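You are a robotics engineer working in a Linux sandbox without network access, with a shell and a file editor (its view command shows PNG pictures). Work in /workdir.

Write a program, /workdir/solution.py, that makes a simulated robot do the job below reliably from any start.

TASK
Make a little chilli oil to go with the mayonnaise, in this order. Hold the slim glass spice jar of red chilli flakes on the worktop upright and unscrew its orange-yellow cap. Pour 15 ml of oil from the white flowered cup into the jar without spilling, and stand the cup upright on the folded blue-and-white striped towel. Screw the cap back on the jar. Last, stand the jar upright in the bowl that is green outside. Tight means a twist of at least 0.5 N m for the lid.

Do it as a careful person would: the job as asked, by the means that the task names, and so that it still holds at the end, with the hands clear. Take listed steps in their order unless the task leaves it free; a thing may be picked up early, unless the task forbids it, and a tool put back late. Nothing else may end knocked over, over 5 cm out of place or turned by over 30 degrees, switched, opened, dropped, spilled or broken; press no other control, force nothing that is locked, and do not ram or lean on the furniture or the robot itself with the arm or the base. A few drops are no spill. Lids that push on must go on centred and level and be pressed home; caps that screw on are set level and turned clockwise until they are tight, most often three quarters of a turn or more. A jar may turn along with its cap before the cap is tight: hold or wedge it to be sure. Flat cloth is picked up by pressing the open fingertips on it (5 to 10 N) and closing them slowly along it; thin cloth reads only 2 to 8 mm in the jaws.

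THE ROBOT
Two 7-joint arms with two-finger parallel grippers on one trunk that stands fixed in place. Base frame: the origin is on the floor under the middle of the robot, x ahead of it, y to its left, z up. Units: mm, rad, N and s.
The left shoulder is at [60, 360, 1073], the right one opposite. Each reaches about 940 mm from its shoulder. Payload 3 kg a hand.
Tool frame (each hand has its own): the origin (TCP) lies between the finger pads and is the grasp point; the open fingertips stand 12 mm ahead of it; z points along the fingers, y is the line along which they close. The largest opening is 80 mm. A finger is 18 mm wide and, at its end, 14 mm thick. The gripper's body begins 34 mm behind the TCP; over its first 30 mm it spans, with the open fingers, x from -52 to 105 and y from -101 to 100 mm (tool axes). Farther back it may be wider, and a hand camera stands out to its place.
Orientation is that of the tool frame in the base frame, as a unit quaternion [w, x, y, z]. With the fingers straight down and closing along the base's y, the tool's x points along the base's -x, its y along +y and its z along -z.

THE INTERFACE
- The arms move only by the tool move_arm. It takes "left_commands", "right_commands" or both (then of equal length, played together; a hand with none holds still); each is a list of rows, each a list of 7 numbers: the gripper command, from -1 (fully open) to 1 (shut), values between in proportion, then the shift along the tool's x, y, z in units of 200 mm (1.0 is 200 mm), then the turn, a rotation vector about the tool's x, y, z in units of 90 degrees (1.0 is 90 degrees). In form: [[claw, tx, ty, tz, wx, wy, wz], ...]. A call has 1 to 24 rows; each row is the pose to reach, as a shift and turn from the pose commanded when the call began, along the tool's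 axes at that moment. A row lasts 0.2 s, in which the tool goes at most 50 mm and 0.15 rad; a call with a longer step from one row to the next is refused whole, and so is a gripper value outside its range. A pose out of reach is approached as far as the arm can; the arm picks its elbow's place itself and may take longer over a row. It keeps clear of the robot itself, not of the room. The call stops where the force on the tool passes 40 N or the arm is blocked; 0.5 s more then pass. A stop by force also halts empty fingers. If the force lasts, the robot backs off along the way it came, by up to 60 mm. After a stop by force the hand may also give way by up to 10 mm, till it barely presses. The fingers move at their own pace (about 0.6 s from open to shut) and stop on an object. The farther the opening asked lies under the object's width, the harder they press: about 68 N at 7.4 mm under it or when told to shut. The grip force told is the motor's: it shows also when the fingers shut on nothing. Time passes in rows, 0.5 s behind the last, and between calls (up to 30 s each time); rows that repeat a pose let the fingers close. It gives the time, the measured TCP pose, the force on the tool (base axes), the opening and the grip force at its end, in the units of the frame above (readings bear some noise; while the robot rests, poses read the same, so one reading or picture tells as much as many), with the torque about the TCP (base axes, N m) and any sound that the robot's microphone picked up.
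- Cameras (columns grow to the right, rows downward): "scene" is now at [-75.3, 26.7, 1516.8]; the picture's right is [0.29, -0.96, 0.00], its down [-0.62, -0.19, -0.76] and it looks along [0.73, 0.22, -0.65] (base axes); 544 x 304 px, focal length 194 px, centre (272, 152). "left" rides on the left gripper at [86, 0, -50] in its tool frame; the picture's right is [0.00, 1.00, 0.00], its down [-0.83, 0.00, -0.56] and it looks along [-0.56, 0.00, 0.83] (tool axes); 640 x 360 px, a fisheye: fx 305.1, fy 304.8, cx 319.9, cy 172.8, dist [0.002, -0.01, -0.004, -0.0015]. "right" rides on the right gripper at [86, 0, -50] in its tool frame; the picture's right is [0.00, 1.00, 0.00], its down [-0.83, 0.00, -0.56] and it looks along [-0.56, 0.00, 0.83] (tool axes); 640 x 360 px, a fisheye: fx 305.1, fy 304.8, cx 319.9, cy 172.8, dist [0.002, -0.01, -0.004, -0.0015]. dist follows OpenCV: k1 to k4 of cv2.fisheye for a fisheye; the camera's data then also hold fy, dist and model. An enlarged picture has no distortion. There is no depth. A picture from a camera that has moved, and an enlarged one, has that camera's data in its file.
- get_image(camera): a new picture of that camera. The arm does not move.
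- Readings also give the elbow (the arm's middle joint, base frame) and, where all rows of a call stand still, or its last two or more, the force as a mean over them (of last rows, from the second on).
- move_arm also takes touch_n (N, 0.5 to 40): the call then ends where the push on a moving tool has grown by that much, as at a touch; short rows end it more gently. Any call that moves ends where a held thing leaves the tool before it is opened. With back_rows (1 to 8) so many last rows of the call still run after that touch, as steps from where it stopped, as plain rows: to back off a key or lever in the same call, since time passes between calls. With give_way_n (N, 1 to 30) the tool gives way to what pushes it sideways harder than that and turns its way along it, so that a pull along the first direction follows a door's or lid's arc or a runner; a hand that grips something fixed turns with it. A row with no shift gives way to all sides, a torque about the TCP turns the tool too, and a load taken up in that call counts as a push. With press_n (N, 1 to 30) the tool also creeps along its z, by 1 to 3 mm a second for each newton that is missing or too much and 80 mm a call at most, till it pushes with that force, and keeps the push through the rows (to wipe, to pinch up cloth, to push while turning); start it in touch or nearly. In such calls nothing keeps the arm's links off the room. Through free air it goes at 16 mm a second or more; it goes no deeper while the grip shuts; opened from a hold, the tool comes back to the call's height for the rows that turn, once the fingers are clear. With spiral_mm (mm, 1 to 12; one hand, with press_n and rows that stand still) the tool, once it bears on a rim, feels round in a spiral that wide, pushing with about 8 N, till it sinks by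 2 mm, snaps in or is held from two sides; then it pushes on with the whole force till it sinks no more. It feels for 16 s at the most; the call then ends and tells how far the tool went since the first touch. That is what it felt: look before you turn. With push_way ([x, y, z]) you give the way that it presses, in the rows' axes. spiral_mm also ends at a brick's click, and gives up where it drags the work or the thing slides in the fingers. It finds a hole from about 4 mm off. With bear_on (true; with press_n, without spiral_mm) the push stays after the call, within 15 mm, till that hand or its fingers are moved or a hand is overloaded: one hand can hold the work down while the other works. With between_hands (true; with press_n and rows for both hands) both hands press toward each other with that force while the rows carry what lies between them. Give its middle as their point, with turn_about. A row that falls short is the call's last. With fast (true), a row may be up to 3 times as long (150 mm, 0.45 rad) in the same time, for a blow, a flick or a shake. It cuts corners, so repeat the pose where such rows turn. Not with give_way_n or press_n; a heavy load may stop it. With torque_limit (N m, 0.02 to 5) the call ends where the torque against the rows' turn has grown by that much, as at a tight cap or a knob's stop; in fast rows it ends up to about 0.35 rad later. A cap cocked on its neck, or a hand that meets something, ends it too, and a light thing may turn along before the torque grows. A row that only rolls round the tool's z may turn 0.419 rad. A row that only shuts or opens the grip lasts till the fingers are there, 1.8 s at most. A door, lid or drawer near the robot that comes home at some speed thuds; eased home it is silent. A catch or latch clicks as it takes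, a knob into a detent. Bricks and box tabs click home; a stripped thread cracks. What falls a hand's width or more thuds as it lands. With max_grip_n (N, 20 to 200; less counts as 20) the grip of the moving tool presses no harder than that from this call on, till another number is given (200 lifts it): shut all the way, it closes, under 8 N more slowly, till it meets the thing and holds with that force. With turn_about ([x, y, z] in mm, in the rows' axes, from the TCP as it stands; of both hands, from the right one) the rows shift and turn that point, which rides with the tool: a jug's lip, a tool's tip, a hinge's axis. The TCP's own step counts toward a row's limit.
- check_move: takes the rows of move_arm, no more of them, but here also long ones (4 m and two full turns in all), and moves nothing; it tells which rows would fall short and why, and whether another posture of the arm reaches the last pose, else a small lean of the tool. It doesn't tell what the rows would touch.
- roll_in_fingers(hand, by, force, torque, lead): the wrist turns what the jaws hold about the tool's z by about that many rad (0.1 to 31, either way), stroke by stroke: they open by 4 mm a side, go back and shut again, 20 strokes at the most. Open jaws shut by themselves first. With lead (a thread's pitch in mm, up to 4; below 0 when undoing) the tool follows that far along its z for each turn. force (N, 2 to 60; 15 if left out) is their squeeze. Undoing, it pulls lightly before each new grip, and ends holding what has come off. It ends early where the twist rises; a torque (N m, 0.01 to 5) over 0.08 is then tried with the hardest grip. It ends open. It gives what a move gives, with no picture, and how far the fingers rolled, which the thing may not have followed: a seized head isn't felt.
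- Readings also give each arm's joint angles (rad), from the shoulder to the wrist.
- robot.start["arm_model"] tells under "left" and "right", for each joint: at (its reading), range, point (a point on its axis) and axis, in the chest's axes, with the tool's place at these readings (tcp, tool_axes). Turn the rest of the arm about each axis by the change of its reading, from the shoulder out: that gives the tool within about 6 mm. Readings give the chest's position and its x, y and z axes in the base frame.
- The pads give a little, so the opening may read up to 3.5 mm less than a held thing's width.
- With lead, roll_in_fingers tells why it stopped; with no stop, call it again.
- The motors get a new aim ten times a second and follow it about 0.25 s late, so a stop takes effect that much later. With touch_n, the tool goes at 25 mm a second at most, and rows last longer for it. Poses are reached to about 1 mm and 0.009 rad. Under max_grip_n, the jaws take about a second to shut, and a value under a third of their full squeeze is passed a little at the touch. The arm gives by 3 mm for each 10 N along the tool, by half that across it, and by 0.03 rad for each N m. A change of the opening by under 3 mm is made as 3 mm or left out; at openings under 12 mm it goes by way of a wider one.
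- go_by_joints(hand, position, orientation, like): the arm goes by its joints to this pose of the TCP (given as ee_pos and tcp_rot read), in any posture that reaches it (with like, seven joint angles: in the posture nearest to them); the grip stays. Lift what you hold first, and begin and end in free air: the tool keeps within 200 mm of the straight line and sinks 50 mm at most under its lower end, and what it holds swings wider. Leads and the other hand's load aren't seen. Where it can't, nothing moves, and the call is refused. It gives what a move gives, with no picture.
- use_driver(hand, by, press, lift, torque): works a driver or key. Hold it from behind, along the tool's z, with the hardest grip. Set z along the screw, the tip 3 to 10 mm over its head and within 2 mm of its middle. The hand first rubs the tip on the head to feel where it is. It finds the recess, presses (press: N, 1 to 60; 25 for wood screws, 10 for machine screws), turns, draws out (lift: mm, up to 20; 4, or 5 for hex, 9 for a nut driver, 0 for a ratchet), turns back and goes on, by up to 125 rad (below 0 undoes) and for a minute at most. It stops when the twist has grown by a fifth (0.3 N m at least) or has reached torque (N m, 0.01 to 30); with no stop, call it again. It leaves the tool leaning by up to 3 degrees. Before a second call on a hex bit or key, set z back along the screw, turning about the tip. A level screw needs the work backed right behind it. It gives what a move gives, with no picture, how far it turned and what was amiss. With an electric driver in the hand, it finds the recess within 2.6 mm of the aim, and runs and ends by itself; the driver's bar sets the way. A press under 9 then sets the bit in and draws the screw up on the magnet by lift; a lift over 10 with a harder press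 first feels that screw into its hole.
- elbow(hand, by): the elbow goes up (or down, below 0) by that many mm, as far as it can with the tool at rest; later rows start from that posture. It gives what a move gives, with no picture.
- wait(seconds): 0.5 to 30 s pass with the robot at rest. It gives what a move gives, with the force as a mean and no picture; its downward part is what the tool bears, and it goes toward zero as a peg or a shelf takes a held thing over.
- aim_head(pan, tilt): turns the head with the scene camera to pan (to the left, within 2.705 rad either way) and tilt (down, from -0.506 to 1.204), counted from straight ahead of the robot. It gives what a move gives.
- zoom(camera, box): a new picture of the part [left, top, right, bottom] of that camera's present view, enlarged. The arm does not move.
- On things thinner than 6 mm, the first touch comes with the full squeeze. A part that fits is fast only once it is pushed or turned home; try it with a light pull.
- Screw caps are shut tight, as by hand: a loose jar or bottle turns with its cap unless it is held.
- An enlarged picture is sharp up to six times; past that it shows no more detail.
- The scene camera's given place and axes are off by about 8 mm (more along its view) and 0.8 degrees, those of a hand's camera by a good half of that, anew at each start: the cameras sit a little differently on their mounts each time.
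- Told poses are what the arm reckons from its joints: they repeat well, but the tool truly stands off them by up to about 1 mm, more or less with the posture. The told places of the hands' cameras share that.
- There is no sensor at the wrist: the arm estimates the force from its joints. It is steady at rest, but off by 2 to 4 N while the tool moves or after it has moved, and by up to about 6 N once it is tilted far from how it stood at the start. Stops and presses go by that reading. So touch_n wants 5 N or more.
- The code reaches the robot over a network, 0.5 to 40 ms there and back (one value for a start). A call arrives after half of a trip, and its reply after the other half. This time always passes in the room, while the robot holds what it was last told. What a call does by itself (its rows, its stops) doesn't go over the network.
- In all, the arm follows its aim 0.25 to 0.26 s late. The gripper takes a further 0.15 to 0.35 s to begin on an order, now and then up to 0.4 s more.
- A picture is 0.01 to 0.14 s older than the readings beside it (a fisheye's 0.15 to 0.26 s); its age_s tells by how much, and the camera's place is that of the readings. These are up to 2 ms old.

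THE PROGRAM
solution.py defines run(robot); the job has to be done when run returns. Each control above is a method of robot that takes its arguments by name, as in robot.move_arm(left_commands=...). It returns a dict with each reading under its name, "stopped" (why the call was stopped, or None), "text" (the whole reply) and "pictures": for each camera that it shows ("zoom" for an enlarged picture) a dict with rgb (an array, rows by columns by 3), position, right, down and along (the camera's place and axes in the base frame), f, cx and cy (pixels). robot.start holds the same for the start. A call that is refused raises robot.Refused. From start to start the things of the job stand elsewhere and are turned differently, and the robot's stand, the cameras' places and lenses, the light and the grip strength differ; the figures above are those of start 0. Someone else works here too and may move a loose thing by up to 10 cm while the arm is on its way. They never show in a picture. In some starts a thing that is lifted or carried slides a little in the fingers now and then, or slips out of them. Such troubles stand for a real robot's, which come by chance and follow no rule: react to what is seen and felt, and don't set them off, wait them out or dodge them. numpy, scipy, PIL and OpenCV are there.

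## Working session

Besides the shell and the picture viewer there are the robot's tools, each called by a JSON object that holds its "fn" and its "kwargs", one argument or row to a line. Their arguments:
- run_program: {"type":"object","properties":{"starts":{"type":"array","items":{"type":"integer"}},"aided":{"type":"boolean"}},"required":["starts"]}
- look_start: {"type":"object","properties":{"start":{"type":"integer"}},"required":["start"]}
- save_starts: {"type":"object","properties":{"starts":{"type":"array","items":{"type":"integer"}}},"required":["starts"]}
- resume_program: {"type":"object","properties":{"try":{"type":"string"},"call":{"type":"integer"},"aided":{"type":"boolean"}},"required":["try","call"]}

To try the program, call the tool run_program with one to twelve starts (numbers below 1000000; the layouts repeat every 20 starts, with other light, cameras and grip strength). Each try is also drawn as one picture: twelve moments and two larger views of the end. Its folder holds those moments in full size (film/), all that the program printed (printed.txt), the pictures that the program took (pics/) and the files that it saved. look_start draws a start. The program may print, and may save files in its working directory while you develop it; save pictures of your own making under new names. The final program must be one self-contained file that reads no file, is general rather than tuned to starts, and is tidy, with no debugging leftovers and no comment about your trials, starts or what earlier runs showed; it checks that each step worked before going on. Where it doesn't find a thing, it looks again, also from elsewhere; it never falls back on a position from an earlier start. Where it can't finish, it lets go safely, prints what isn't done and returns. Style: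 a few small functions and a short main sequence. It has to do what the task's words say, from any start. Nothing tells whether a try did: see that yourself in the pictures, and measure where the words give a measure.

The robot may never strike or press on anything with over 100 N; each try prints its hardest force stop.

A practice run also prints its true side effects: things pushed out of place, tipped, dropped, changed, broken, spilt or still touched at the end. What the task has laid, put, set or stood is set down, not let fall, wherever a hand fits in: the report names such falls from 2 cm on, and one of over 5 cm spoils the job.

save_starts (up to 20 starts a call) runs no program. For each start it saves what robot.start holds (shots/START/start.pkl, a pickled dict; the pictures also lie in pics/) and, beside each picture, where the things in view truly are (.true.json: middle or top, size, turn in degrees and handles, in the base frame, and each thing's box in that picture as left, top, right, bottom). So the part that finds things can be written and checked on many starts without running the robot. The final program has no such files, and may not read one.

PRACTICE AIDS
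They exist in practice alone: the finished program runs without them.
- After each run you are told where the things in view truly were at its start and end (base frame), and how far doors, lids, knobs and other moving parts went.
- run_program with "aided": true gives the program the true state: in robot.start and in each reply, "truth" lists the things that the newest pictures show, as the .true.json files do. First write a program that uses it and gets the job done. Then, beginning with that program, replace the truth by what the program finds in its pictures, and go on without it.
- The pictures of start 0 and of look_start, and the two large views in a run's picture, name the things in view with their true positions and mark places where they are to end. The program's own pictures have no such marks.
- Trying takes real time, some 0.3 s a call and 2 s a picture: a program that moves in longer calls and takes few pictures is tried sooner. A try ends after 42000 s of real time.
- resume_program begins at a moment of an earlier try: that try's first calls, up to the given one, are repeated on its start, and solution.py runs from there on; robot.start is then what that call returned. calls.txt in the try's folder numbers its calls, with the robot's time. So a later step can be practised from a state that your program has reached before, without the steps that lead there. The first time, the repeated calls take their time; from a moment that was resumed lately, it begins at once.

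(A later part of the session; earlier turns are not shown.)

```bash
cd /workdir && cat src/10_core.py src/15_find.py src/20_hand.py
```

```text
"""Chilli oil: open the spice jar, pour 15 ml of oil into it, shut it and stand it in the bowl.

Lengths are in mm, angles in degrees. A hand's attitude is given by its yaw (the bearing of its
camera side) and its lean about the closing line: 0 is straight down, positive lifts the camera.
"""
from contextlib import suppress
from functools import cached_property
from itertools import product

import cv2
import numpy as np
from scipy import ndimage
from scipy.optimize import least_squares
from scipy.spatial.transform import Rotation

TOP = 900.0                             # height of the worktop
JAR_HEIGHT, JAR_RADIUS, NECK_RADIUS = 100.0, 21.5, 16.3
CAP_HEIGHT, CAP_RADIUS, CAP_SEAT = 18.0, 19.5, 85.0
CUP_HEIGHT, CUP_RADIUS, CUP_BORE = 85.0, 37.3, 33.75
BOWL_HEIGHT, BOWL_RADIUS, BOWL_FLOOR = 68.0, 74.0, 8.0
TOWEL_HEIGHT, TOWEL_SIDE = 17.0, 160.0
GRIP_JAR, GRIP_CAP = 63.0, CAP_SEAT + 11        # heights of the fingers on the jar and on its cap
UP = np.array([0.0, 0.0, 1.0])

# Ranges of hue, saturation and value, with the worktop as white.
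COLOURS = {
    "yellow": ((38, 56), (0.5, 1), (0.6, 9)),
    "sheen": ((38, 70), (0.13, 1), (0.95, 9)),
    "red": ((-15, 18), (0.45, 1), (0.15, 9)),
    "reddish": ((-15, 18), (0.28, 1), (0.15, 9)),
    "olive": ((35, 75), (0.3, 1), (0.1, 0.55)),
    "green": ((62, 160), (0.08, 1), (0.15, 9)),
    "cream": ((25, 75), (0.05, 0.3), (0.6, 9)),
    "blue": ((208, 232), (0.3, 1), (0.25, 9)),
    "dim": ((-40, 320), (0, 1), (0, 0.6)),
    "pale": ((-40, 320), (0, 0.2), (0.55, 9)),
}


class Trouble(Exception):
    """A step could not be done."""


# ---------------------------------------------------------------- geometry

def heading(angle):
    angle = np.radians(angle)
    return np.stack([np.cos(angle), np.sin(angle), np.zeros_like(angle)], -1)


def bearing(v):
    return np.degrees(np.arctan2(v[1], v[0]))


def wrap(angle):
    return (angle + 180) % 360 - 180


def unit(v):
    return v / np.linalg.norm(v, axis=-1, keepdims=True)


def at(place, z):
    return np.array([place[0], place[1], z], float)


def apart(a, b):
    return np.linalg.norm(np.asarray(a)[..., :2] - np.asarray(b)[..., :2], axis=-1)


def attitude(yaw, lean):
    c, s = np.cos(np.radians(lean)), np.sin(np.radians(lean))
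    x, z = c * heading(yaw) + s * UP, s * heading(yaw) - c * UP
    return np.column_stack([x, np.cross(z, x), z])


def ring(radius, z=0.0, n=60):
    return radius * heading(np.arange(n) * 360 / n) + z * UP


def lattice(*spans):
    return np.stack(np.meshgrid(*spans, indexing="ij"), -1).reshape(-1, 3).astype(float)


# ---------------------------------------------------------------- pictures

class View:
    """A picture with its camera's true place."""

    def __init__(self, picture, shift=0.0):
        self.rgb = picture["rgb"]
        self.origin = np.asarray(picture["position"]) + shift
        self.axes = np.column_stack([picture[k] for k in ("right", "down", "along")])
        self.focal = np.array([picture["f"], picture.get("fy", picture["f"])])
        self.centre = np.array([picture["cx"], picture["cy"]])
        self.dist = picture["dist"] if picture.get("model") == "fisheye" else None
        self.size = np.array(self.rgb.shape[1::-1])

    def stretch(self, angle):
        return 1 + sum(k * angle ** (2 * i + 2) for i, k in enumerate(self.dist))

    def pixels(self, points):
        v = (np.asarray(points) - self.origin) @ self.axes
        if self.dist is None:
            return self.centre + self.focal * v[..., :2] / np.maximum(v[..., 2:], 1e-3)
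        r = np.maximum(np.linalg.norm(v[..., :2], axis=-1, keepdims=True), 1e-9)
        angle = np.minimum(np.arctan2(r, v[..., 2:]), 1.3)
        return self.centre + self.focal * v[..., :2] / r * angle * self.stretch(angle)

    def rays(self, pixels):
        v = (np.asarray(pixels) - self.centre) / self.focal
        r = np.maximum(np.linalg.norm(v, axis=-1, keepdims=True), 1e-9)
        angle = np.arctan(r) if self.dist is None else r / self.stretch(r / self.stretch(r))
        return np.concatenate([v / r * np.sin(angle), np.cos(angle)], -1) @ self.axes.T

    def on_level(self, pixels, z):
        rays = self.rays(pixels)
        return self.origin + rays * (z - self.origin[2]) / np.minimum(rays[..., 2:], -1e-3)

    def sample(self, image, points):
        """The image's values where these points show; 0 outside the picture."""
        return ndimage.map_coordinates(image * 1.0, np.moveaxis(self.pixels(points), -1, 0)[::-1], order=1)

    @cached_property
    def hsv(self):
        rgb = cv2.GaussianBlur(self.rgb.astype(np.float32), (0, 0), 0.7)
        pale = rgb[(rgb.min(2) > 0.7 * rgb.max(2)) & (rgb.min(2) > 50)]
        white = np.percentile(pale if len(pale) else rgb + 1, 70, axis=0).astype(np.float32)
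        hsv = cv2.cvtColor(rgb / white, cv2.COLOR_RGB2HSV)
        hsv[..., 0] = (hsv[..., 0] + 40) % 360 - 40
        return hsv

    def mask(self, colour):
        low, high = np.transpose(COLOURS[colour])
        return ((self.hsv >= low) & (self.hsv <= high)).all(-1)

    @cached_property
    def edges(self):
        """Each pixel's edge as a complex number: twice its direction, and up to 1 in size."""
        shade = np.log(self.rgb.mean(2) + 20)
        slope = sum(part * ndimage.gaussian_filter(shade, 0.9, order) for part, order in ((1, (1, 0)), (-1j, (0, 1))))
        return slope ** 2 / (abs(slope) ** 2 + 0.012 ** 2)

    def follows(self, curves):
        """How well the picture's edges run along each point of these curves, from -1 to 1."""
        way = np.gradient(self.pixels(curves) @ [1, 1j], axis=-1)
        return (self.sample(self.edges, curves) * np.exp(-2j * np.angle(way))).real

    def trace(self, curve, reach):
        """The rays to the sharpest edge that runs within so many pixels of a curve."""
        middle = self.pixels(curve)
        across = unit(np.gradient(middle, axis=0))[:, ::-1] * [1, -1]
        pixels = middle[:, None] + np.arange(-reach, reach, 0.2)[:, None] * across[:, None]
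        shade = ndimage.map_coordinates(np.log(self.rgb[..., 2] + 40.0), pixels.T[::-1], order=1, mode="nearest").T
        sharpest = abs(ndimage.gaussian_filter(shade, (1.5, 5), (0, 1))).argmax(1)
        return self.rays(pixels[range(len(curve)), sharpest][((middle > reach) & (middle < self.size - reach)).all(1)])


def blobs(mask, least):
    """The pixels of each patch of a mask, the largest first."""
    labels, _ = ndimage.label(mask, np.ones((3, 3)))
    sizes = np.bincount(labels.ravel())
    return [np.argwhere(labels == k)[:, ::-1] for k in np.argsort(-sizes) if k and sizes[k] >= least]


# ---------------------------------------------------------------- finding things
# Each finder yields places with a score; from 0.55 on, the picture shows the thing there.

OVER_OIL = 61                           # roughly how high the cup's rim stands over its oil
CAP = np.r_[ring(CAP_RADIUS, -9), ring(CAP_RADIUS, 7.5), ring(CAP_RADIUS - 1.2, 9)]


def fit_rim(view, guess, radii, span):
    """The middle of the level rim near the guess, and how well the picture shows it. No edge runs beyond a rim."""
    rim = np.array([ring(radius) for radius in radii])
    beyond = np.multiply.outer([1.17, 1.29], radii[-1] * heading(bearing(guess - view.origin) + np.linspace(-50, 50, 12)))
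    best = guess[None]
    for reach, count, weight, keep in ((span, 61, 1, 40), (span / 60, 5, 1, 1), (0.8, 9, 0, 1)):
        steps = np.linspace(-reach, reach, count)
        middles = (best[:, None] + lattice(steps, steps, [0])).reshape(-1, 1, 1, 3)
        scores = view.follows(middles + rim).mean((1, 2)) - weight * view.follows(middles + beyond).clip(0).mean((1, 2))
        best = middles[np.argsort(-scores)[:keep], 0, 0]
    return best[0], scores.max() / max(view.sample(np.ones(view.size[::-1]), best + rim).mean(), 0.7)


def fit_circle(view, middle, axes, radius, reach):
    """Shift a circle till it lies on the edge near it. Returns its middle, and the share of it that fits."""
    rays, normal = view.trace(middle + ring(radius, n=240) @ axes.T, reach), axes[:, 2]

    def misfit(trial):
        way = trial - view.origin
        return np.linalg.norm(rays * (way @ normal / (rays @ normal))[:, None] - way, axis=1) - radius

    fit = least_squares(misfit, middle, loss="cauchy", f_scale=0.15)
    return fit.x, np.mean(abs(fit.fun) < 0.3)


def fit_outline(view, patch, shape, z):
    """Slide a convex shape along a level till its outline matches the patch. The shape gives its points for a place."""
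    ways = ring(1, n=24)[:, :2].T
    seen = (patch @ ways).max(0) + 0.5

    def misfit(trial):
        return (view.pixels(shape(at(trial, z))) @ ways).max(0) - seen + trial[2]

    fit = least_squares(misfit, [*view.on_level(patch.mean(0), z)[:2], 0], loss="soft_l1", f_scale=0.7)
    blur = max(abs(fit.x[2]) - 1, 0)
    return at(fit.x, z), 1 - 4 * (2 * np.abs(fit.fun).mean() + blur) / np.sqrt(len(patch) / np.pi)


def find_cap(view, foot):
    yellow, sheen, glare = view.mask("yellow"), view.mask("sheen"), view.rgb[..., 1] > 244
    for mask in (yellow, yellow | sheen, yellow | sheen | glare):
        for patch in blobs(ndimage.binary_propagation(yellow, mask=mask), 120)[:4]:
            yield fit_outline(view, patch, lambda middle: middle + CAP, foot + CAP_HEIGHT / 2)


def find_fallen_jar(view):
    """Its place is where the fingers hold it, followed by the bearing of its cap."""
    red = np.concatenate([np.empty((0, 2)), *blobs(view.mask("reddish"), 25)])
    flakes = view.on_level(red, TOP + JAR_RADIUS)
    outline = np.r_[CAP + (CAP_SEAT + 9) * UP, ring(JAR_RADIUS - 1, 72), ring(JAR_RADIUS - 1, 4)] - GRIP_JAR * UP
    for patch in blobs(view.mask("yellow"), 120)[:4]:
        cap = view.on_level(patch.mean(0), TOP + JAR_RADIUS)
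        near = apart(flakes, cap) < JAR_HEIGHT + 15
        for way in bearing(cap - flakes[near].mean(0)) + np.arange(-12, 13, 3) if near.sum() > 100 else ():
            lying = outline @ attitude(way, 90).T
            place, score = fit_outline(view, np.r_[patch, red[near]], lambda middle: middle + lying, cap[2])
            yield np.r_[place, way], score


def find_mouth(view):
    flakes = ndimage.binary_dilation(view.mask("red"), iterations=2)
    for patch in blobs(flakes, 150)[:3]:
        guess = at(view.on_level(patch.mean(0), TOP + 60), TOP + JAR_HEIGHT)
        place, score = fit_rim(view, guess, (NECK_RADIUS,), 24)
        yield place, score * min(1, 2 * view.sample(flakes, at(place, TOP + 66) + ring(10)).mean())


def oil_outline(view, surface):
    """The points that bound the oil as it shows through the cup's mouth."""
    points = surface + np.r_[ring(CUP_BORE, n=180), ring(CUP_BORE, OVER_OIL, n=180)]
    sight = view.origin - points
    off = apart(points + sight * (OVER_OIL + 2 * (surface - points)[:, 2:]) / sight[:, 2:], surface)
    return points[off <= max(off.min(), CUP_BORE)]


def find_cup(view, towel, last):
    """By its rim; from close by also by its oil, since glare may hide a white rim."""
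    def rim_over(place):
        return at(place, TOP + CUP_HEIGHT + TOWEL_HEIGHT * (towel is not None and apart(place, towel) < 85))

    if last is not None:
        place, score = fit_rim(view, rim_over(last), (CUP_BORE, CUP_RADIUS), 20)
        yield place, 1.5 * score
    olive = view.mask("olive")
    for patch in blobs(olive, 40)[:3]:
        yield fit_rim(view, rim_over(view.on_level(patch.mean(0), TOP + 30)), (CUP_BORE, CUP_RADIUS), 42)
    for patch in blobs(ndimage.binary_dilation(olive, iterations=10, mask=view.mask("dim")), 2000)[:1]:
        rim = rim_over(view.on_level(patch.mean(0), TOP + 30))[2]
        place, score = fit_outline(view, patch, lambda surface: oil_outline(view, surface), rim - OVER_OIL)
        yield at(place, rim), min(score, 0.56)


def find_bowl(view, last):
    green = ndimage.binary_dilation(view.mask("green"), iterations=2)
    insides = blobs(ndimage.binary_opening(view.mask("cream"), iterations=3), 700)[:3]
    for guess in [view.on_level(patch.mean(0), TOP + 55) for patch in insides] + [last] * (last is not None):
        place, score = fit_rim(view, at(guess, TOP + BOWL_HEIGHT), (BOWL_RADIUS,), 45)
        yield place, score * min(1.25, 5 * view.sample(green, place + ring(BOWL_RADIUS)).mean())


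def find_towel(view):
    stripes = view.mask("blue")
    for patch in blobs(ndimage.binary_dilation(stripes, iterations=12), 1500)[:2]:
        points = view.on_level(patch[stripes[patch[:, 1], patch[:, 0]]], TOP + TOWEL_HEIGHT)
        middle, sides, _ = cv2.minAreaRect(points[:, :2].astype(np.float32))
        yield at(middle, TOP + TOWEL_HEIGHT), 1 - np.abs(np.subtract(sides, TOWEL_SIDE)).sum() / 70


def find_handle(views, rim):
    """The bearing of the cup's handle: the pictures' edges must run along both sides of its bow."""
    angles, arc = np.arange(0, 360, 2.0), np.radians(np.linspace(-60, 80, 24))[:, None]
    bow = rim + heading(angles)[:, None] * (45 + 21.5 * np.cos(arc)) + (22 * np.sin(arc) - 31.5) * UP
    total = np.zeros(len(angles))
    for view in views:
        sight = view.origin - bow
        aside = 4.3 * unit(np.cross(np.gradient(bow, axis=1), sight))
        shown = apart(bow + sight * (rim - bow)[..., 2:] / sight[..., 2:], rim) > CUP_RADIUS + 3
        scores = ((view.follows(bow + aside) + view.follows(bow - aside)) * shown).sum(1) / (shown.sum(1) + 4)
        total += ndimage.maximum_filter1d(scores, 3, mode="wrap")
    return angles[total.argmax()]


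def bare_worktop(view):
    """The largest pale patch that no edge cuts."""
    plain = ndimage.binary_opening(view.mask("pale") & (abs(view.edges) < 0.7), np.ones((5, 5)))
    bare = np.zeros_like(plain)
    for patch in blobs(plain, 1)[:1]:
        bare[patch[:, 1], patch[:, 0]] = True
    return ndimage.binary_closing(bare, iterations=5)


def front_edge(views):
    """How far ahead the worktop begins: at the last long straight edge that runs across the pictures."""
    lines = lattice(np.arange(250, 640, 2), np.arange(-300, 300, 10), [TOP]).reshape(-1, 60, 3)
    return lines[np.max([view.follows(lines).mean(1) for view in views], 0) > 0.55, 0, 0].max(initial=0)


class Thing:
    """Something on the worktop, the room it takes and where it was last seen."""

    def __init__(self, name, finder, radius, height, width=None):
        self.name, self.finder, self.radius, self.height, self.width = name, finder, radius, height, width
        self.place = None

    def spot(self, views):
        """Take the place from the best sighting; returns the pictures that show the thing there."""
        seen = [(score, place, view) for view in views for place, score in self.finder(view)
                if score > 0.55 and 280 < place[0] < 1050 and abs(place[1]) < 650]
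        if seen:
            self.place = max(seen, key=lambda sighting: sighting[0])[1]
        return list({view for _, place, view in seen if apart(place, self.place) < 15})

    def bulk(self, place=None):
        """Upright cylinders (place, radius, top) that hold the thing where it is, or at another place."""
        return [(self.place if place is None else place, self.radius, TOP + self.height)]


class Jar(Thing):
    def __init__(self):
        super().__init__("jar", self.find, JAR_RADIUS + 2, JAR_HEIGHT + 7, 2 * CAP_RADIUS)
        self.state = "tight"

    def find(self, view):
        return {"tight": find_cap(view, TOP + CAP_SEAT), "loose": find_cap(view, TOP + CAP_SEAT + 4),
                "open": find_mouth(view), "fallen": find_fallen_jar(view)}[self.state]

    def spot(self, views):
        """Pictures from several places also tell the jar's state."""
        if len(views) > 1 and self.place is not None:
            likely, other = ("tight", "fallen") if self.state in ("tight", "fallen") else ("loose", "open")
            self.state = likely
            if not super().spot(views):
                self.state = other
        return super().spot(views)


class Cup(Thing):
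    def __init__(self, towel):
        super().__init__("cup", lambda view: find_cup(view, towel.place, self.place), 72, CUP_HEIGHT, 2 * CUP_RADIUS)
        self.handle = None

    def spot(self, views):
        showing = super().spot(views)
        if showing and len(views) > 1:
            self.handle = find_handle(showing, self.place)
        return showing

    def bulk(self, place=None, handle=None):
        rim, handle = (self.place, self.handle) if place is None else (place, handle)
        return [(rim, CUP_RADIUS + 3, rim[2]), (rim + 54 * heading(handle), 20, rim[2] - 5)]


# ---------------------------------------------------------------- the hands

CLEAR = TOP + 190                       # a height at which a hand passes over the things of the job
PADS = np.array([(-2, -46, 4), (-2, 46, 4)])    # the middles of the open fingers' dark pads, in tool axes
ELBOW_OUT = [-1.9, 1.1, 2.37, 2.22, -0.68, 1.82, 0.63]  # a posture that leaves the shoulder free to swing forward


class Hand:
    """One arm with its gripper and camera."""

    def __init__(self, robot, name, readings):
        self.robot, self.name, self.readings = robot, name, readings
        self.side = 1 if name == "left" else -1
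        self.shoulder = np.array([60, 360 * self.side, 1073])
        self.claw = -1.0
        self.yaw = 180.0
        self.lens = np.zeros(3)         # how far the camera sits from its told place, in tool axes
        self.brightest = 0.0
        self.trail = []                 # the poses through which it has carried what it holds
        self.calibrate(View(readings["pictures"][name]))

    def call(self, tool, **arguments):
        try:
            reply = getattr(self.robot, tool)(**arguments)
        except self.robot.Refused as refusal:
            raise Trouble(f"the {self.name} arm refused: {refusal}") from None
        self.readings.update(reply)
        return reply

    def read(self, what):
        return np.array(self.readings[f"{self.name}_{what}"], float)

    @property
    def place(self):
        return self.read("ee_pos")

    @property
    def axes(self):
        return Rotation.from_quat(np.roll(self.read("tcp_rot"), -1)).as_matrix()

    @property
    def pose(self):
        """Place, yaw and lean. The yaw is counted on from the last one, so the wrist never winds up."""
        x, y, z = self.axes.T
        self.yaw += wrap(bearing(y) + 90 - self.yaw)
        return np.r_[self.place, self.yaw, np.degrees(np.arctan2(x[2], -z[2]))]

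    def rows(self, poses):
        axes, place = self.axes, self.place
        return [[self.claw, *(axes.T @ (pose[:3] - place) / 200).tolist(),
                 *(Rotation.from_matrix(axes.T @ attitude(*pose[3:])).as_rotvec(degrees=True) / 90).tolist()]
                for pose in poses]

    def follow(self, poses, **limits):
        """Go through these poses, one a row. True if nothing stopped the hand."""
        poses = [*poses, poses[-1], poses[-1]]
        for first in range(0, len(poses), 24):
            part = poses[first:first + 24]
            reply = self.call("move_arm", **{self.name + "_commands": self.rows(part)}, **limits)
            if np.abs(self.pose - part[-1]).max() > 8 or reply["stopped"]:
                return False
        return True

    def move(self, goal, speed=200.0, spin=35.0, **limits):
        """Go straight to a pose. True if nothing stopped the hand."""
        start = self.pose
        way = goal - start
        steps = int(np.ceil(5 * max(np.linalg.norm(way[:3]) / speed, np.hypot(*way[3:]) / spin, 0.1)))
        marks = np.convolve(np.ones(steps), [1, 1] if steps > 2 else [1]).cumsum()
        return self.follow(start + np.outer(marks / marks[-1], way), **limits)

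    def route(self, goal):
        """Up, over and down to a pose."""
        start, top = self.pose, max(CLEAR, min(self.place[2], goal[2]))
        if np.abs(goal - start).max() < 30:
            return [goal]
        legs = [raised(pose, top - pose[2]) for pose in (start, goal) if pose[2] < top - 1]
        return [*legs, goal]

    def can(self, first, *further):
        """Whether the arm could, with reach to spare, travel to a pose, go on through further ones and rise."""
        poses, last = [self.pose], further[-1]
        for goal in (*self.route(first), *further, raised(last, max(CLEAR - last[2], 0))):
            goal = moved(goal, 10 * unit(goal[:3] - self.shoulder))
            steps = int(np.hypot(*(goal - poses[-1])[3:]) // 60) + 1
            poses += list(np.linspace(poses[-1], goal, steps + 1)[1:])
        return "every row is in reach" in self.robot.check_move(**{self.name + "_commands": self.rows(poses[1:])})["text"]

    def travel(self, goal):
        for pose in self.route(goal):
            if not self.move(pose):
                raise Trouble(f"the {self.name} hand did not get through")

    def park(self):
        """Withdraw. An arm that sticks in free air, or ends with its shoulder bent back, goes by its joints."""
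        home = np.array([420, 400 * self.side, TOP + 320, 180, 0])
        with suppress(Trouble):
            self.travel(home)
        if self.place[2] < CLEAR - 20:
            raise Trouble(f"the {self.name} hand cannot withdraw")
        if apart(self.place, home) > 10 or self.read("joint angles")[1] < 0:
            self.call("go_by_joints", hand=self.name, position=home[:3].tolist(), orientation=[0, 0, 1, 0], like=ELBOW_OUT)
            self.yaw = 180.0

    def grip(self, opening, **limits):
        """Drive the jaws to an opening; returns the one they came to."""
        self.claw = 1 - opening / 40
        self.call("move_arm", **{self.name + "_commands": [[self.claw, 0, 0, 0, 0, 0, 0]]}, **limits)
        return float(self.read("opening"))

    def look_closely(self, box):
        return View(self.call("zoom", camera=self.name, box=box)["pictures"]["zoom"], self.axes @ self.lens)

    def look(self):
        picture = self.call("get_image", camera=self.name)["pictures"][self.name]
        if self.read("opening") > 79.5:
            self.calibrate(View(picture))
        return View(picture, self.axes @ self.lens)

    def calibrate(self, view):
        """The pads are dark in every picture; the rays to them tell where the camera truly sits."""
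        shade = view.rgb.max(2)
        self.brightest = np.maximum(self.brightest, shade / np.percentile(shade[:, 120:520], 85))
        dark = ndimage.binary_fill_holes(ndimage.binary_closing(self.brightest < 0.45, iterations=2))
        patches = blobs(ndimage.binary_opening(dark, np.ones((7, 7))), 1400)
        pads = self.place + PADS @ self.axes.T
        found = [patch for pad in pads for patch in patches if apart(patch.mean(0), view.pixels(pad)) < 50]
        if len(found) == 2 and len(found[0]) < 3400 and abs(len(found[0]) / len(found[1]) - 1) < 0.15:
            rays = [unit(view.rays(patch).mean(0)) for patch in found]
            across = [np.eye(3) - np.outer(ray, ray) for ray in rays]
            offsets = sum(part @ (pad - view.origin) for part, pad in zip(across, pads))
            self.lens = self.axes.T @ np.linalg.solve(sum(across), offsets)


def posed(place, z, yaw, lean):
    return np.array([place[0], place[1], z, yaw, lean], float)


def raised(pose, by):
    return pose + [0, 0, by, 0, 0]


def moved(pose, by):
    return pose + [by[0], by[1], 0, 0, 0]


def turned(pose, by):
    return pose + [0, 0, 0, by, 0]


def backed(pose, by):
    return pose - by * np.r_[attitude(*pose[3:])[:, 2], 0, 0]
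```

```bash
cd /workdir && cat src/30_kitchen.py src/40_handling.py
```

```text
# ---------------------------------------------------------------- the worktop

# Balls (x, y, z in tool axes, radius) that fill an open hand and its wrist.
HAND_PARTS = np.array([
    (0, 47, 2, 12), (0, -47, 2, 12), (0, 68, -22, 16), (0, -68, -22, 16), (0, 85, -54, 20), (0, -85, -54, 20),
    (0, 45, -54, 20), (0, -45, -54, 20), (-34, 0, -65, 22), (87, 0, -51, 27), (0, 0, -110, 55), (0, 0, -165, 55),
    (0, 0, -220, 70), (0, 0, -290, 70)])

# Where the hands look at the worktop from (x, y, yaw, lean); the later ones serve when a thing is not found.
VANTAGES = [
    [("right", 540, -190, 180, 30), ("left", 540, 260, 180, 30), ("right", 610, -120, 180, 8),
     ("left", 640, 210, 180, 4)],
    [("right", 560, -330, 180, 20), ("left", 620, 90, 180, 22), ("left", 700, 130, 165, 0), ("left", 640, 380, 180, 12)],
    [("left", 470, 330, 150, 15), ("right", 470, -40, 210, 25), ("right", 480, -300, 200, 0)],
]
SPOTS = lattice(np.arange(280, 900, 10), np.arange(-400, 500, 10), [TOP])


def room(poses, bulks):
    """The least gap between a hand at these poses and upright cylinders."""
    balls = np.array([pose[:3] + HAND_PARTS[:, :3] @ attitude(*pose[3:]).T for pose in poses])
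    return min((np.maximum(apart(balls, place) - radius, balls[..., 2] - top) - HAND_PARTS[:, 3]).min()
               for place, radius, top in bulks)


def gap(places, bulks):
    """The least level distance between these places and upright cylinders."""
    return min(np.min(apart(places, place)) - radius for place, radius, _ in bulks)


class Kitchen:
    """The two hands and what is known of the things."""

    def __init__(self, robot):
        readings = dict(robot.start)
        self.left, self.right = Hand(robot, "left", readings), Hand(robot, "right", readings)
        self.cap = Thing("cap", lambda view: find_cap(view, TOP), CAP_RADIUS, CAP_HEIGHT, 2 * CAP_RADIUS)
        self.bowl = Thing("bowl", lambda view: find_bowl(view, self.bowl.place), BOWL_RADIUS + 2, BOWL_HEIGHT)
        self.towel = Thing("towel", find_towel, 0.7 * TOWEL_SIDE, TOWEL_HEIGHT)
        self.jar, self.cup = Jar(), Cup(self.towel)
        self.leeway = None              # for each of the SPOTS, how far the worktop is bare round it
        self.shunned = []               # spots that no hand could bring a thing to
        self.work_poses = None          # where the hands go when they work on the cap
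        self.oil_to_keep = None         # the depth of oil that is to stay in the cup

    def park(self):
        self.right.park()
        self.left.park()

    def survey(self):
        """Find the things and map the bare worktop."""
        views, missing = [], [self.jar, self.cap, self.towel, self.cup, self.bowl]
        for vantages in VANTAGES:
            for name, x, y, yaw, lean in vantages:
                hand = getattr(self, name)
                hand.travel(np.array([x, y, TOP + 320, yaw, lean]))
                views.append(hand.look())
                if vantages is not VANTAGES[0]:
                    hand.park()
            self.park()
            missing = [thing for thing in missing if not thing.spot(views)]
            if not missing or missing == [self.cap] and self.jar.state != "open":
                return self.map_worktop(views)
        raise Trouble(f"the {missing[-1].name} is nowhere to be seen")

    def map_worktop(self, views):
        """The jar's and the cup's places count as bare, since those two may be moved."""
        bare = np.any([view.sample(bare_worktop(view), SPOTS) > 0.5 for view in views]
                      + [apart(SPOTS, thing.place) < thing.radius + 15 for thing in (self.jar, self.cup)], 0)
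        bare &= SPOTS[:, 0] > front_edge(views) + 4
        self.leeway = 10 * ndimage.distance_transform_edt(np.pad(bare.reshape(-1, 90), 1))[1:-1, 1:-1].ravel()

    def bare_spots(self, leeway, x, y):
        """Places within these ranges with that much bare worktop round them."""
        inside = ((SPOTS >= (x[0], y[0], 0)) & (SPOTS <= (x[1], y[1], TOP)) & (SPOTS % 20 == 0)).all(1)
        return [spot for spot in SPOTS[inside & (self.leeway >= leeway)]
                if all(apart(spot, shunned) > 70 for shunned in self.shunned)]

    def others(self, *but):
        """What a hand or a carried thing must keep clear of."""
        things = [self.jar, self.cup, self.bowl] + [self.cap] * (self.jar.state == "open")
        return [bulk for thing in things if thing not in but for bulk in thing.bulk()]

    def way(self, thing, start, goal):
        """The poses that carry a thing low from start to goal: over the towel, and round the others if it can be."""
        def margin(*stops, bulks=self.others(thing)):
            line = np.concatenate([np.linspace(a[:3], b[:3], 16) for a, b in zip(stops, stops[1:])])
            return gap(line, bulks) - thing.radius

        enough = min(15, margin(start, start) - 2, margin(goal, goal) - 2)
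        vias = [np.r_[via[:2], (start[2:] + goal[2:]) / 2] for via in self.bare_spots(20, (340, 760), (-300, 420))]
        vias.sort(key=lambda via: apart(via, start) + apart(via, goal))
        for stops in ([start, goal], *([start, via, goal] for via in vias)):
            if margin(*stops) > enough:
                if margin(*stops, bulks=self.towel.bulk()) > 0:
                    return stops[1:]
                return [raised(stop, TOWEL_HEIGHT) for stop in stops] + [goal]
        return [raised(start, JAR_HEIGHT), raised(goal, JAR_HEIGHT), goal]


# ---------------------------------------------------------------- taking, carrying and setting down

LIFT = 25                               # things are carried this low over the worktop


def shows_near(hand, thing, place):
    """Whether the thing is seen near this place: from where the empty hand is, or else from above."""
    if not thing.spot([hand.look()]):
        yaw = 180 + bearing(place[:3] - hand.shoulder)
        hand.travel(posed(place[:3] - 25 * heading(yaw), CLEAR + 40, yaw, 0))
        if not thing.spot([hand.look()]):
            return False
    return apart(thing.place, place) < 25


def sight(hand, thing, vantage):
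    """Look at the thing from close by, and follow it till the hand is lined up. Returns how far it was off."""
    planned = thing.place
    for _ in range(3):
        before = thing.place
        hand.travel(moved(vantage, before - planned))
        if not shows_near(hand, thing, planned):
            raise Trouble(f"the {thing.name} is not where it was")
        if apart(thing.place, before) < 4:
            break
    return thing.place - planned


def take(hand, thing, pose, width=None, vantage=None, play=14):
    """Correct the pose by a close look, go in and grip. Returns the pose."""
    pose = moved(pose, sight(hand, thing, backed(pose, 60) if vantage is None else vantage))
    hand.grip(min(thing.width + play, 80))
    hand.travel(backed(pose, 60))
    hand.move(backed(pose, 35), speed=80)
    if not hand.move(pose, touch_n=12):
        raise Trouble(f"the hand met something at the {thing.name}")
    if abs(hand.grip(0) - (width or thing.width)) > 4:
        raise Trouble(f"the fingers missed the {thing.name}")
    hand.trail = [pose]
    return pose


def carry(hand, thing, poses):
    for pose in poses:
        if not hand.move(pose, speed=60, spin=25) or abs(hand.read("opening") - thing.width) > 8:
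            hand.call("wait", seconds=1)        # empty fingers then read as shut
            raise Trouble(f"the {thing.name} slipped or met something")
        hand.trail.append(pose)


def set_down(hand, pose):
    """Lower what the hand holds till it stands. Returns how far above the pose that was."""
    if hand.move(raised(pose, 5), touch_n=10):
        hand.move(raised(pose, -4), speed=6, touch_n=6)
    return hand.place[2] - pose[2]


def let_go(hand):
    hand.grip(min(hand.read("opening") + 14, 80))
    hand.trail = []
    hand.move(backed(hand.pose, 60), speed=100)
    hand.grip(80)


def clear_hands(kitchen):
    """Put back whatever is being carried, let go and withdraw."""
    for hand in (kitchen.right, kitchen.left):
        if len(hand.trail) > 1 and hand.read("opening") > 15:
            for pose in hand.trail[:0:-1]:
                hand.move(pose, speed=60, spin=20)
            set_down(hand, hand.trail[0])
        if hand.claw > -1:
            let_go(hand)
    kitchen.park()


def confirm(hand, thing, goal):
    thing.place = goal
    if not shows_near(hand, thing, goal):
        raise Trouble(f"the {thing.name} does not stand where it was put")
    hand.park()


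def ways_from_above(kitchen, thing, start, end, turns):
    """Hands and poses that could bring a thing from one gripping point to another, the handiest first."""
    hands = sorted((kitchen.right, kitchen.left), key=lambda hand: apart([start, end], hand.shoulder).max())
    for lean in (0, -15) if min(start[2], end[2]) < TOP + 40 else (0, -15, -30):
        for hand in hands:
            here, there = (180 + bearing(place - hand.shoulder) for place in (start, end))
            if turns:
                across = [wrap(thing.handle + angle - here) for angle in (0, 180, 30, -30, 150, -150)]
                yaws = sorted(((here + by, here + by + turn) for by in across for turn in turns),
                              key=lambda pair: max(abs(pair[0] - here), abs(pair[1] - there)))[:4]
            else:
                yaws = [(here + by, there + by) for by in (0, 35, -35, 70, -70)]
            for first, last in yaws:
                yield hand, np.r_[start, first, lean], np.r_[end, last, lean]


def take_from_above(kitchen, thing, height, goal, turns=(), lift=LIFT):
    """Grip a thing at this height so that the fingers can go on to the goal. Returns the hand and both its poses."""
    bulks = kitchen.others(thing) if thing is kitchen.cup else kitchen.others(kitchen.jar, kitchen.cap)
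    for hand, start, end in ways_from_above(kitchen, thing, at(thing.place, height), goal, turns):
        if room([start, end], bulks) > 8 and hand.can(backed(start, 60), start, raised(start, lift), raised(end, lift),
                                                      end, backed(end, 60)):
            return hand, take(hand, thing, start), end
    kitchen.shunned.append(goal)
    raise Trouble(f"no hand can move the {thing.name}")


def shift(kitchen, thing, goal, turns=()):
    """Move the shut jar or the cup to another place on the worktop. Returns how far that turned it."""
    height = TOP + (GRIP_CAP if thing is kitchen.jar else CUP_HEIGHT - 14)
    hand, start, end = take_from_above(kitchen, thing, height, at(goal, height), turns)
    carry(hand, thing, [raised(start, LIFT), *kitchen.way(thing, raised(start, LIFT), raised(end, LIFT))])
    set_down(hand, end)
    let_go(hand)
    confirm(hand, thing, goal)
    return end[3] - start[3]


def stand_jar_up(kitchen):
    """The left hand takes the fallen jar from above, brings it to the work spot and swings it upright."""
    hand, jar, bulks = kitchen.left, kitchen.jar, kitchen.others(kitchen.jar)
    hold = kitchen.work_poses[0]
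    for askew, lean in product((0, 30, -30), (-6, -20)):
        start = posed(jar.place, TOP + JAR_RADIUS, (jar.place[3] + askew + 45) % 360 - 45, lean)
        lying, end = posed(hold, start[2], 230, lean), posed(hold, hold[2], hold[3], lean + 90)
        lift = LIFT + JAR_HEIGHT * (gap(np.linspace(start, lying, 16), bulks) < GRIP_JAR + 10)
        poses = [raised(pose, lift) for pose in (start, lying, end)]
        if room([start], bulks) > 3 and hand.can(backed(start, 120), start, *poses, end):
            off = take(hand, jar, start, width=2 * JAR_RADIUS - 1, vantage=backed(start, 120), play=36) - start
            carry(hand, jar, [poses[0] + off, *poses[1:]])
            set_down(hand, end)
            let_go(hand)
            jar.state = "tight"
            return confirm(hand, jar, end[:3])
    raise Trouble("the fallen jar is out of reach")
```

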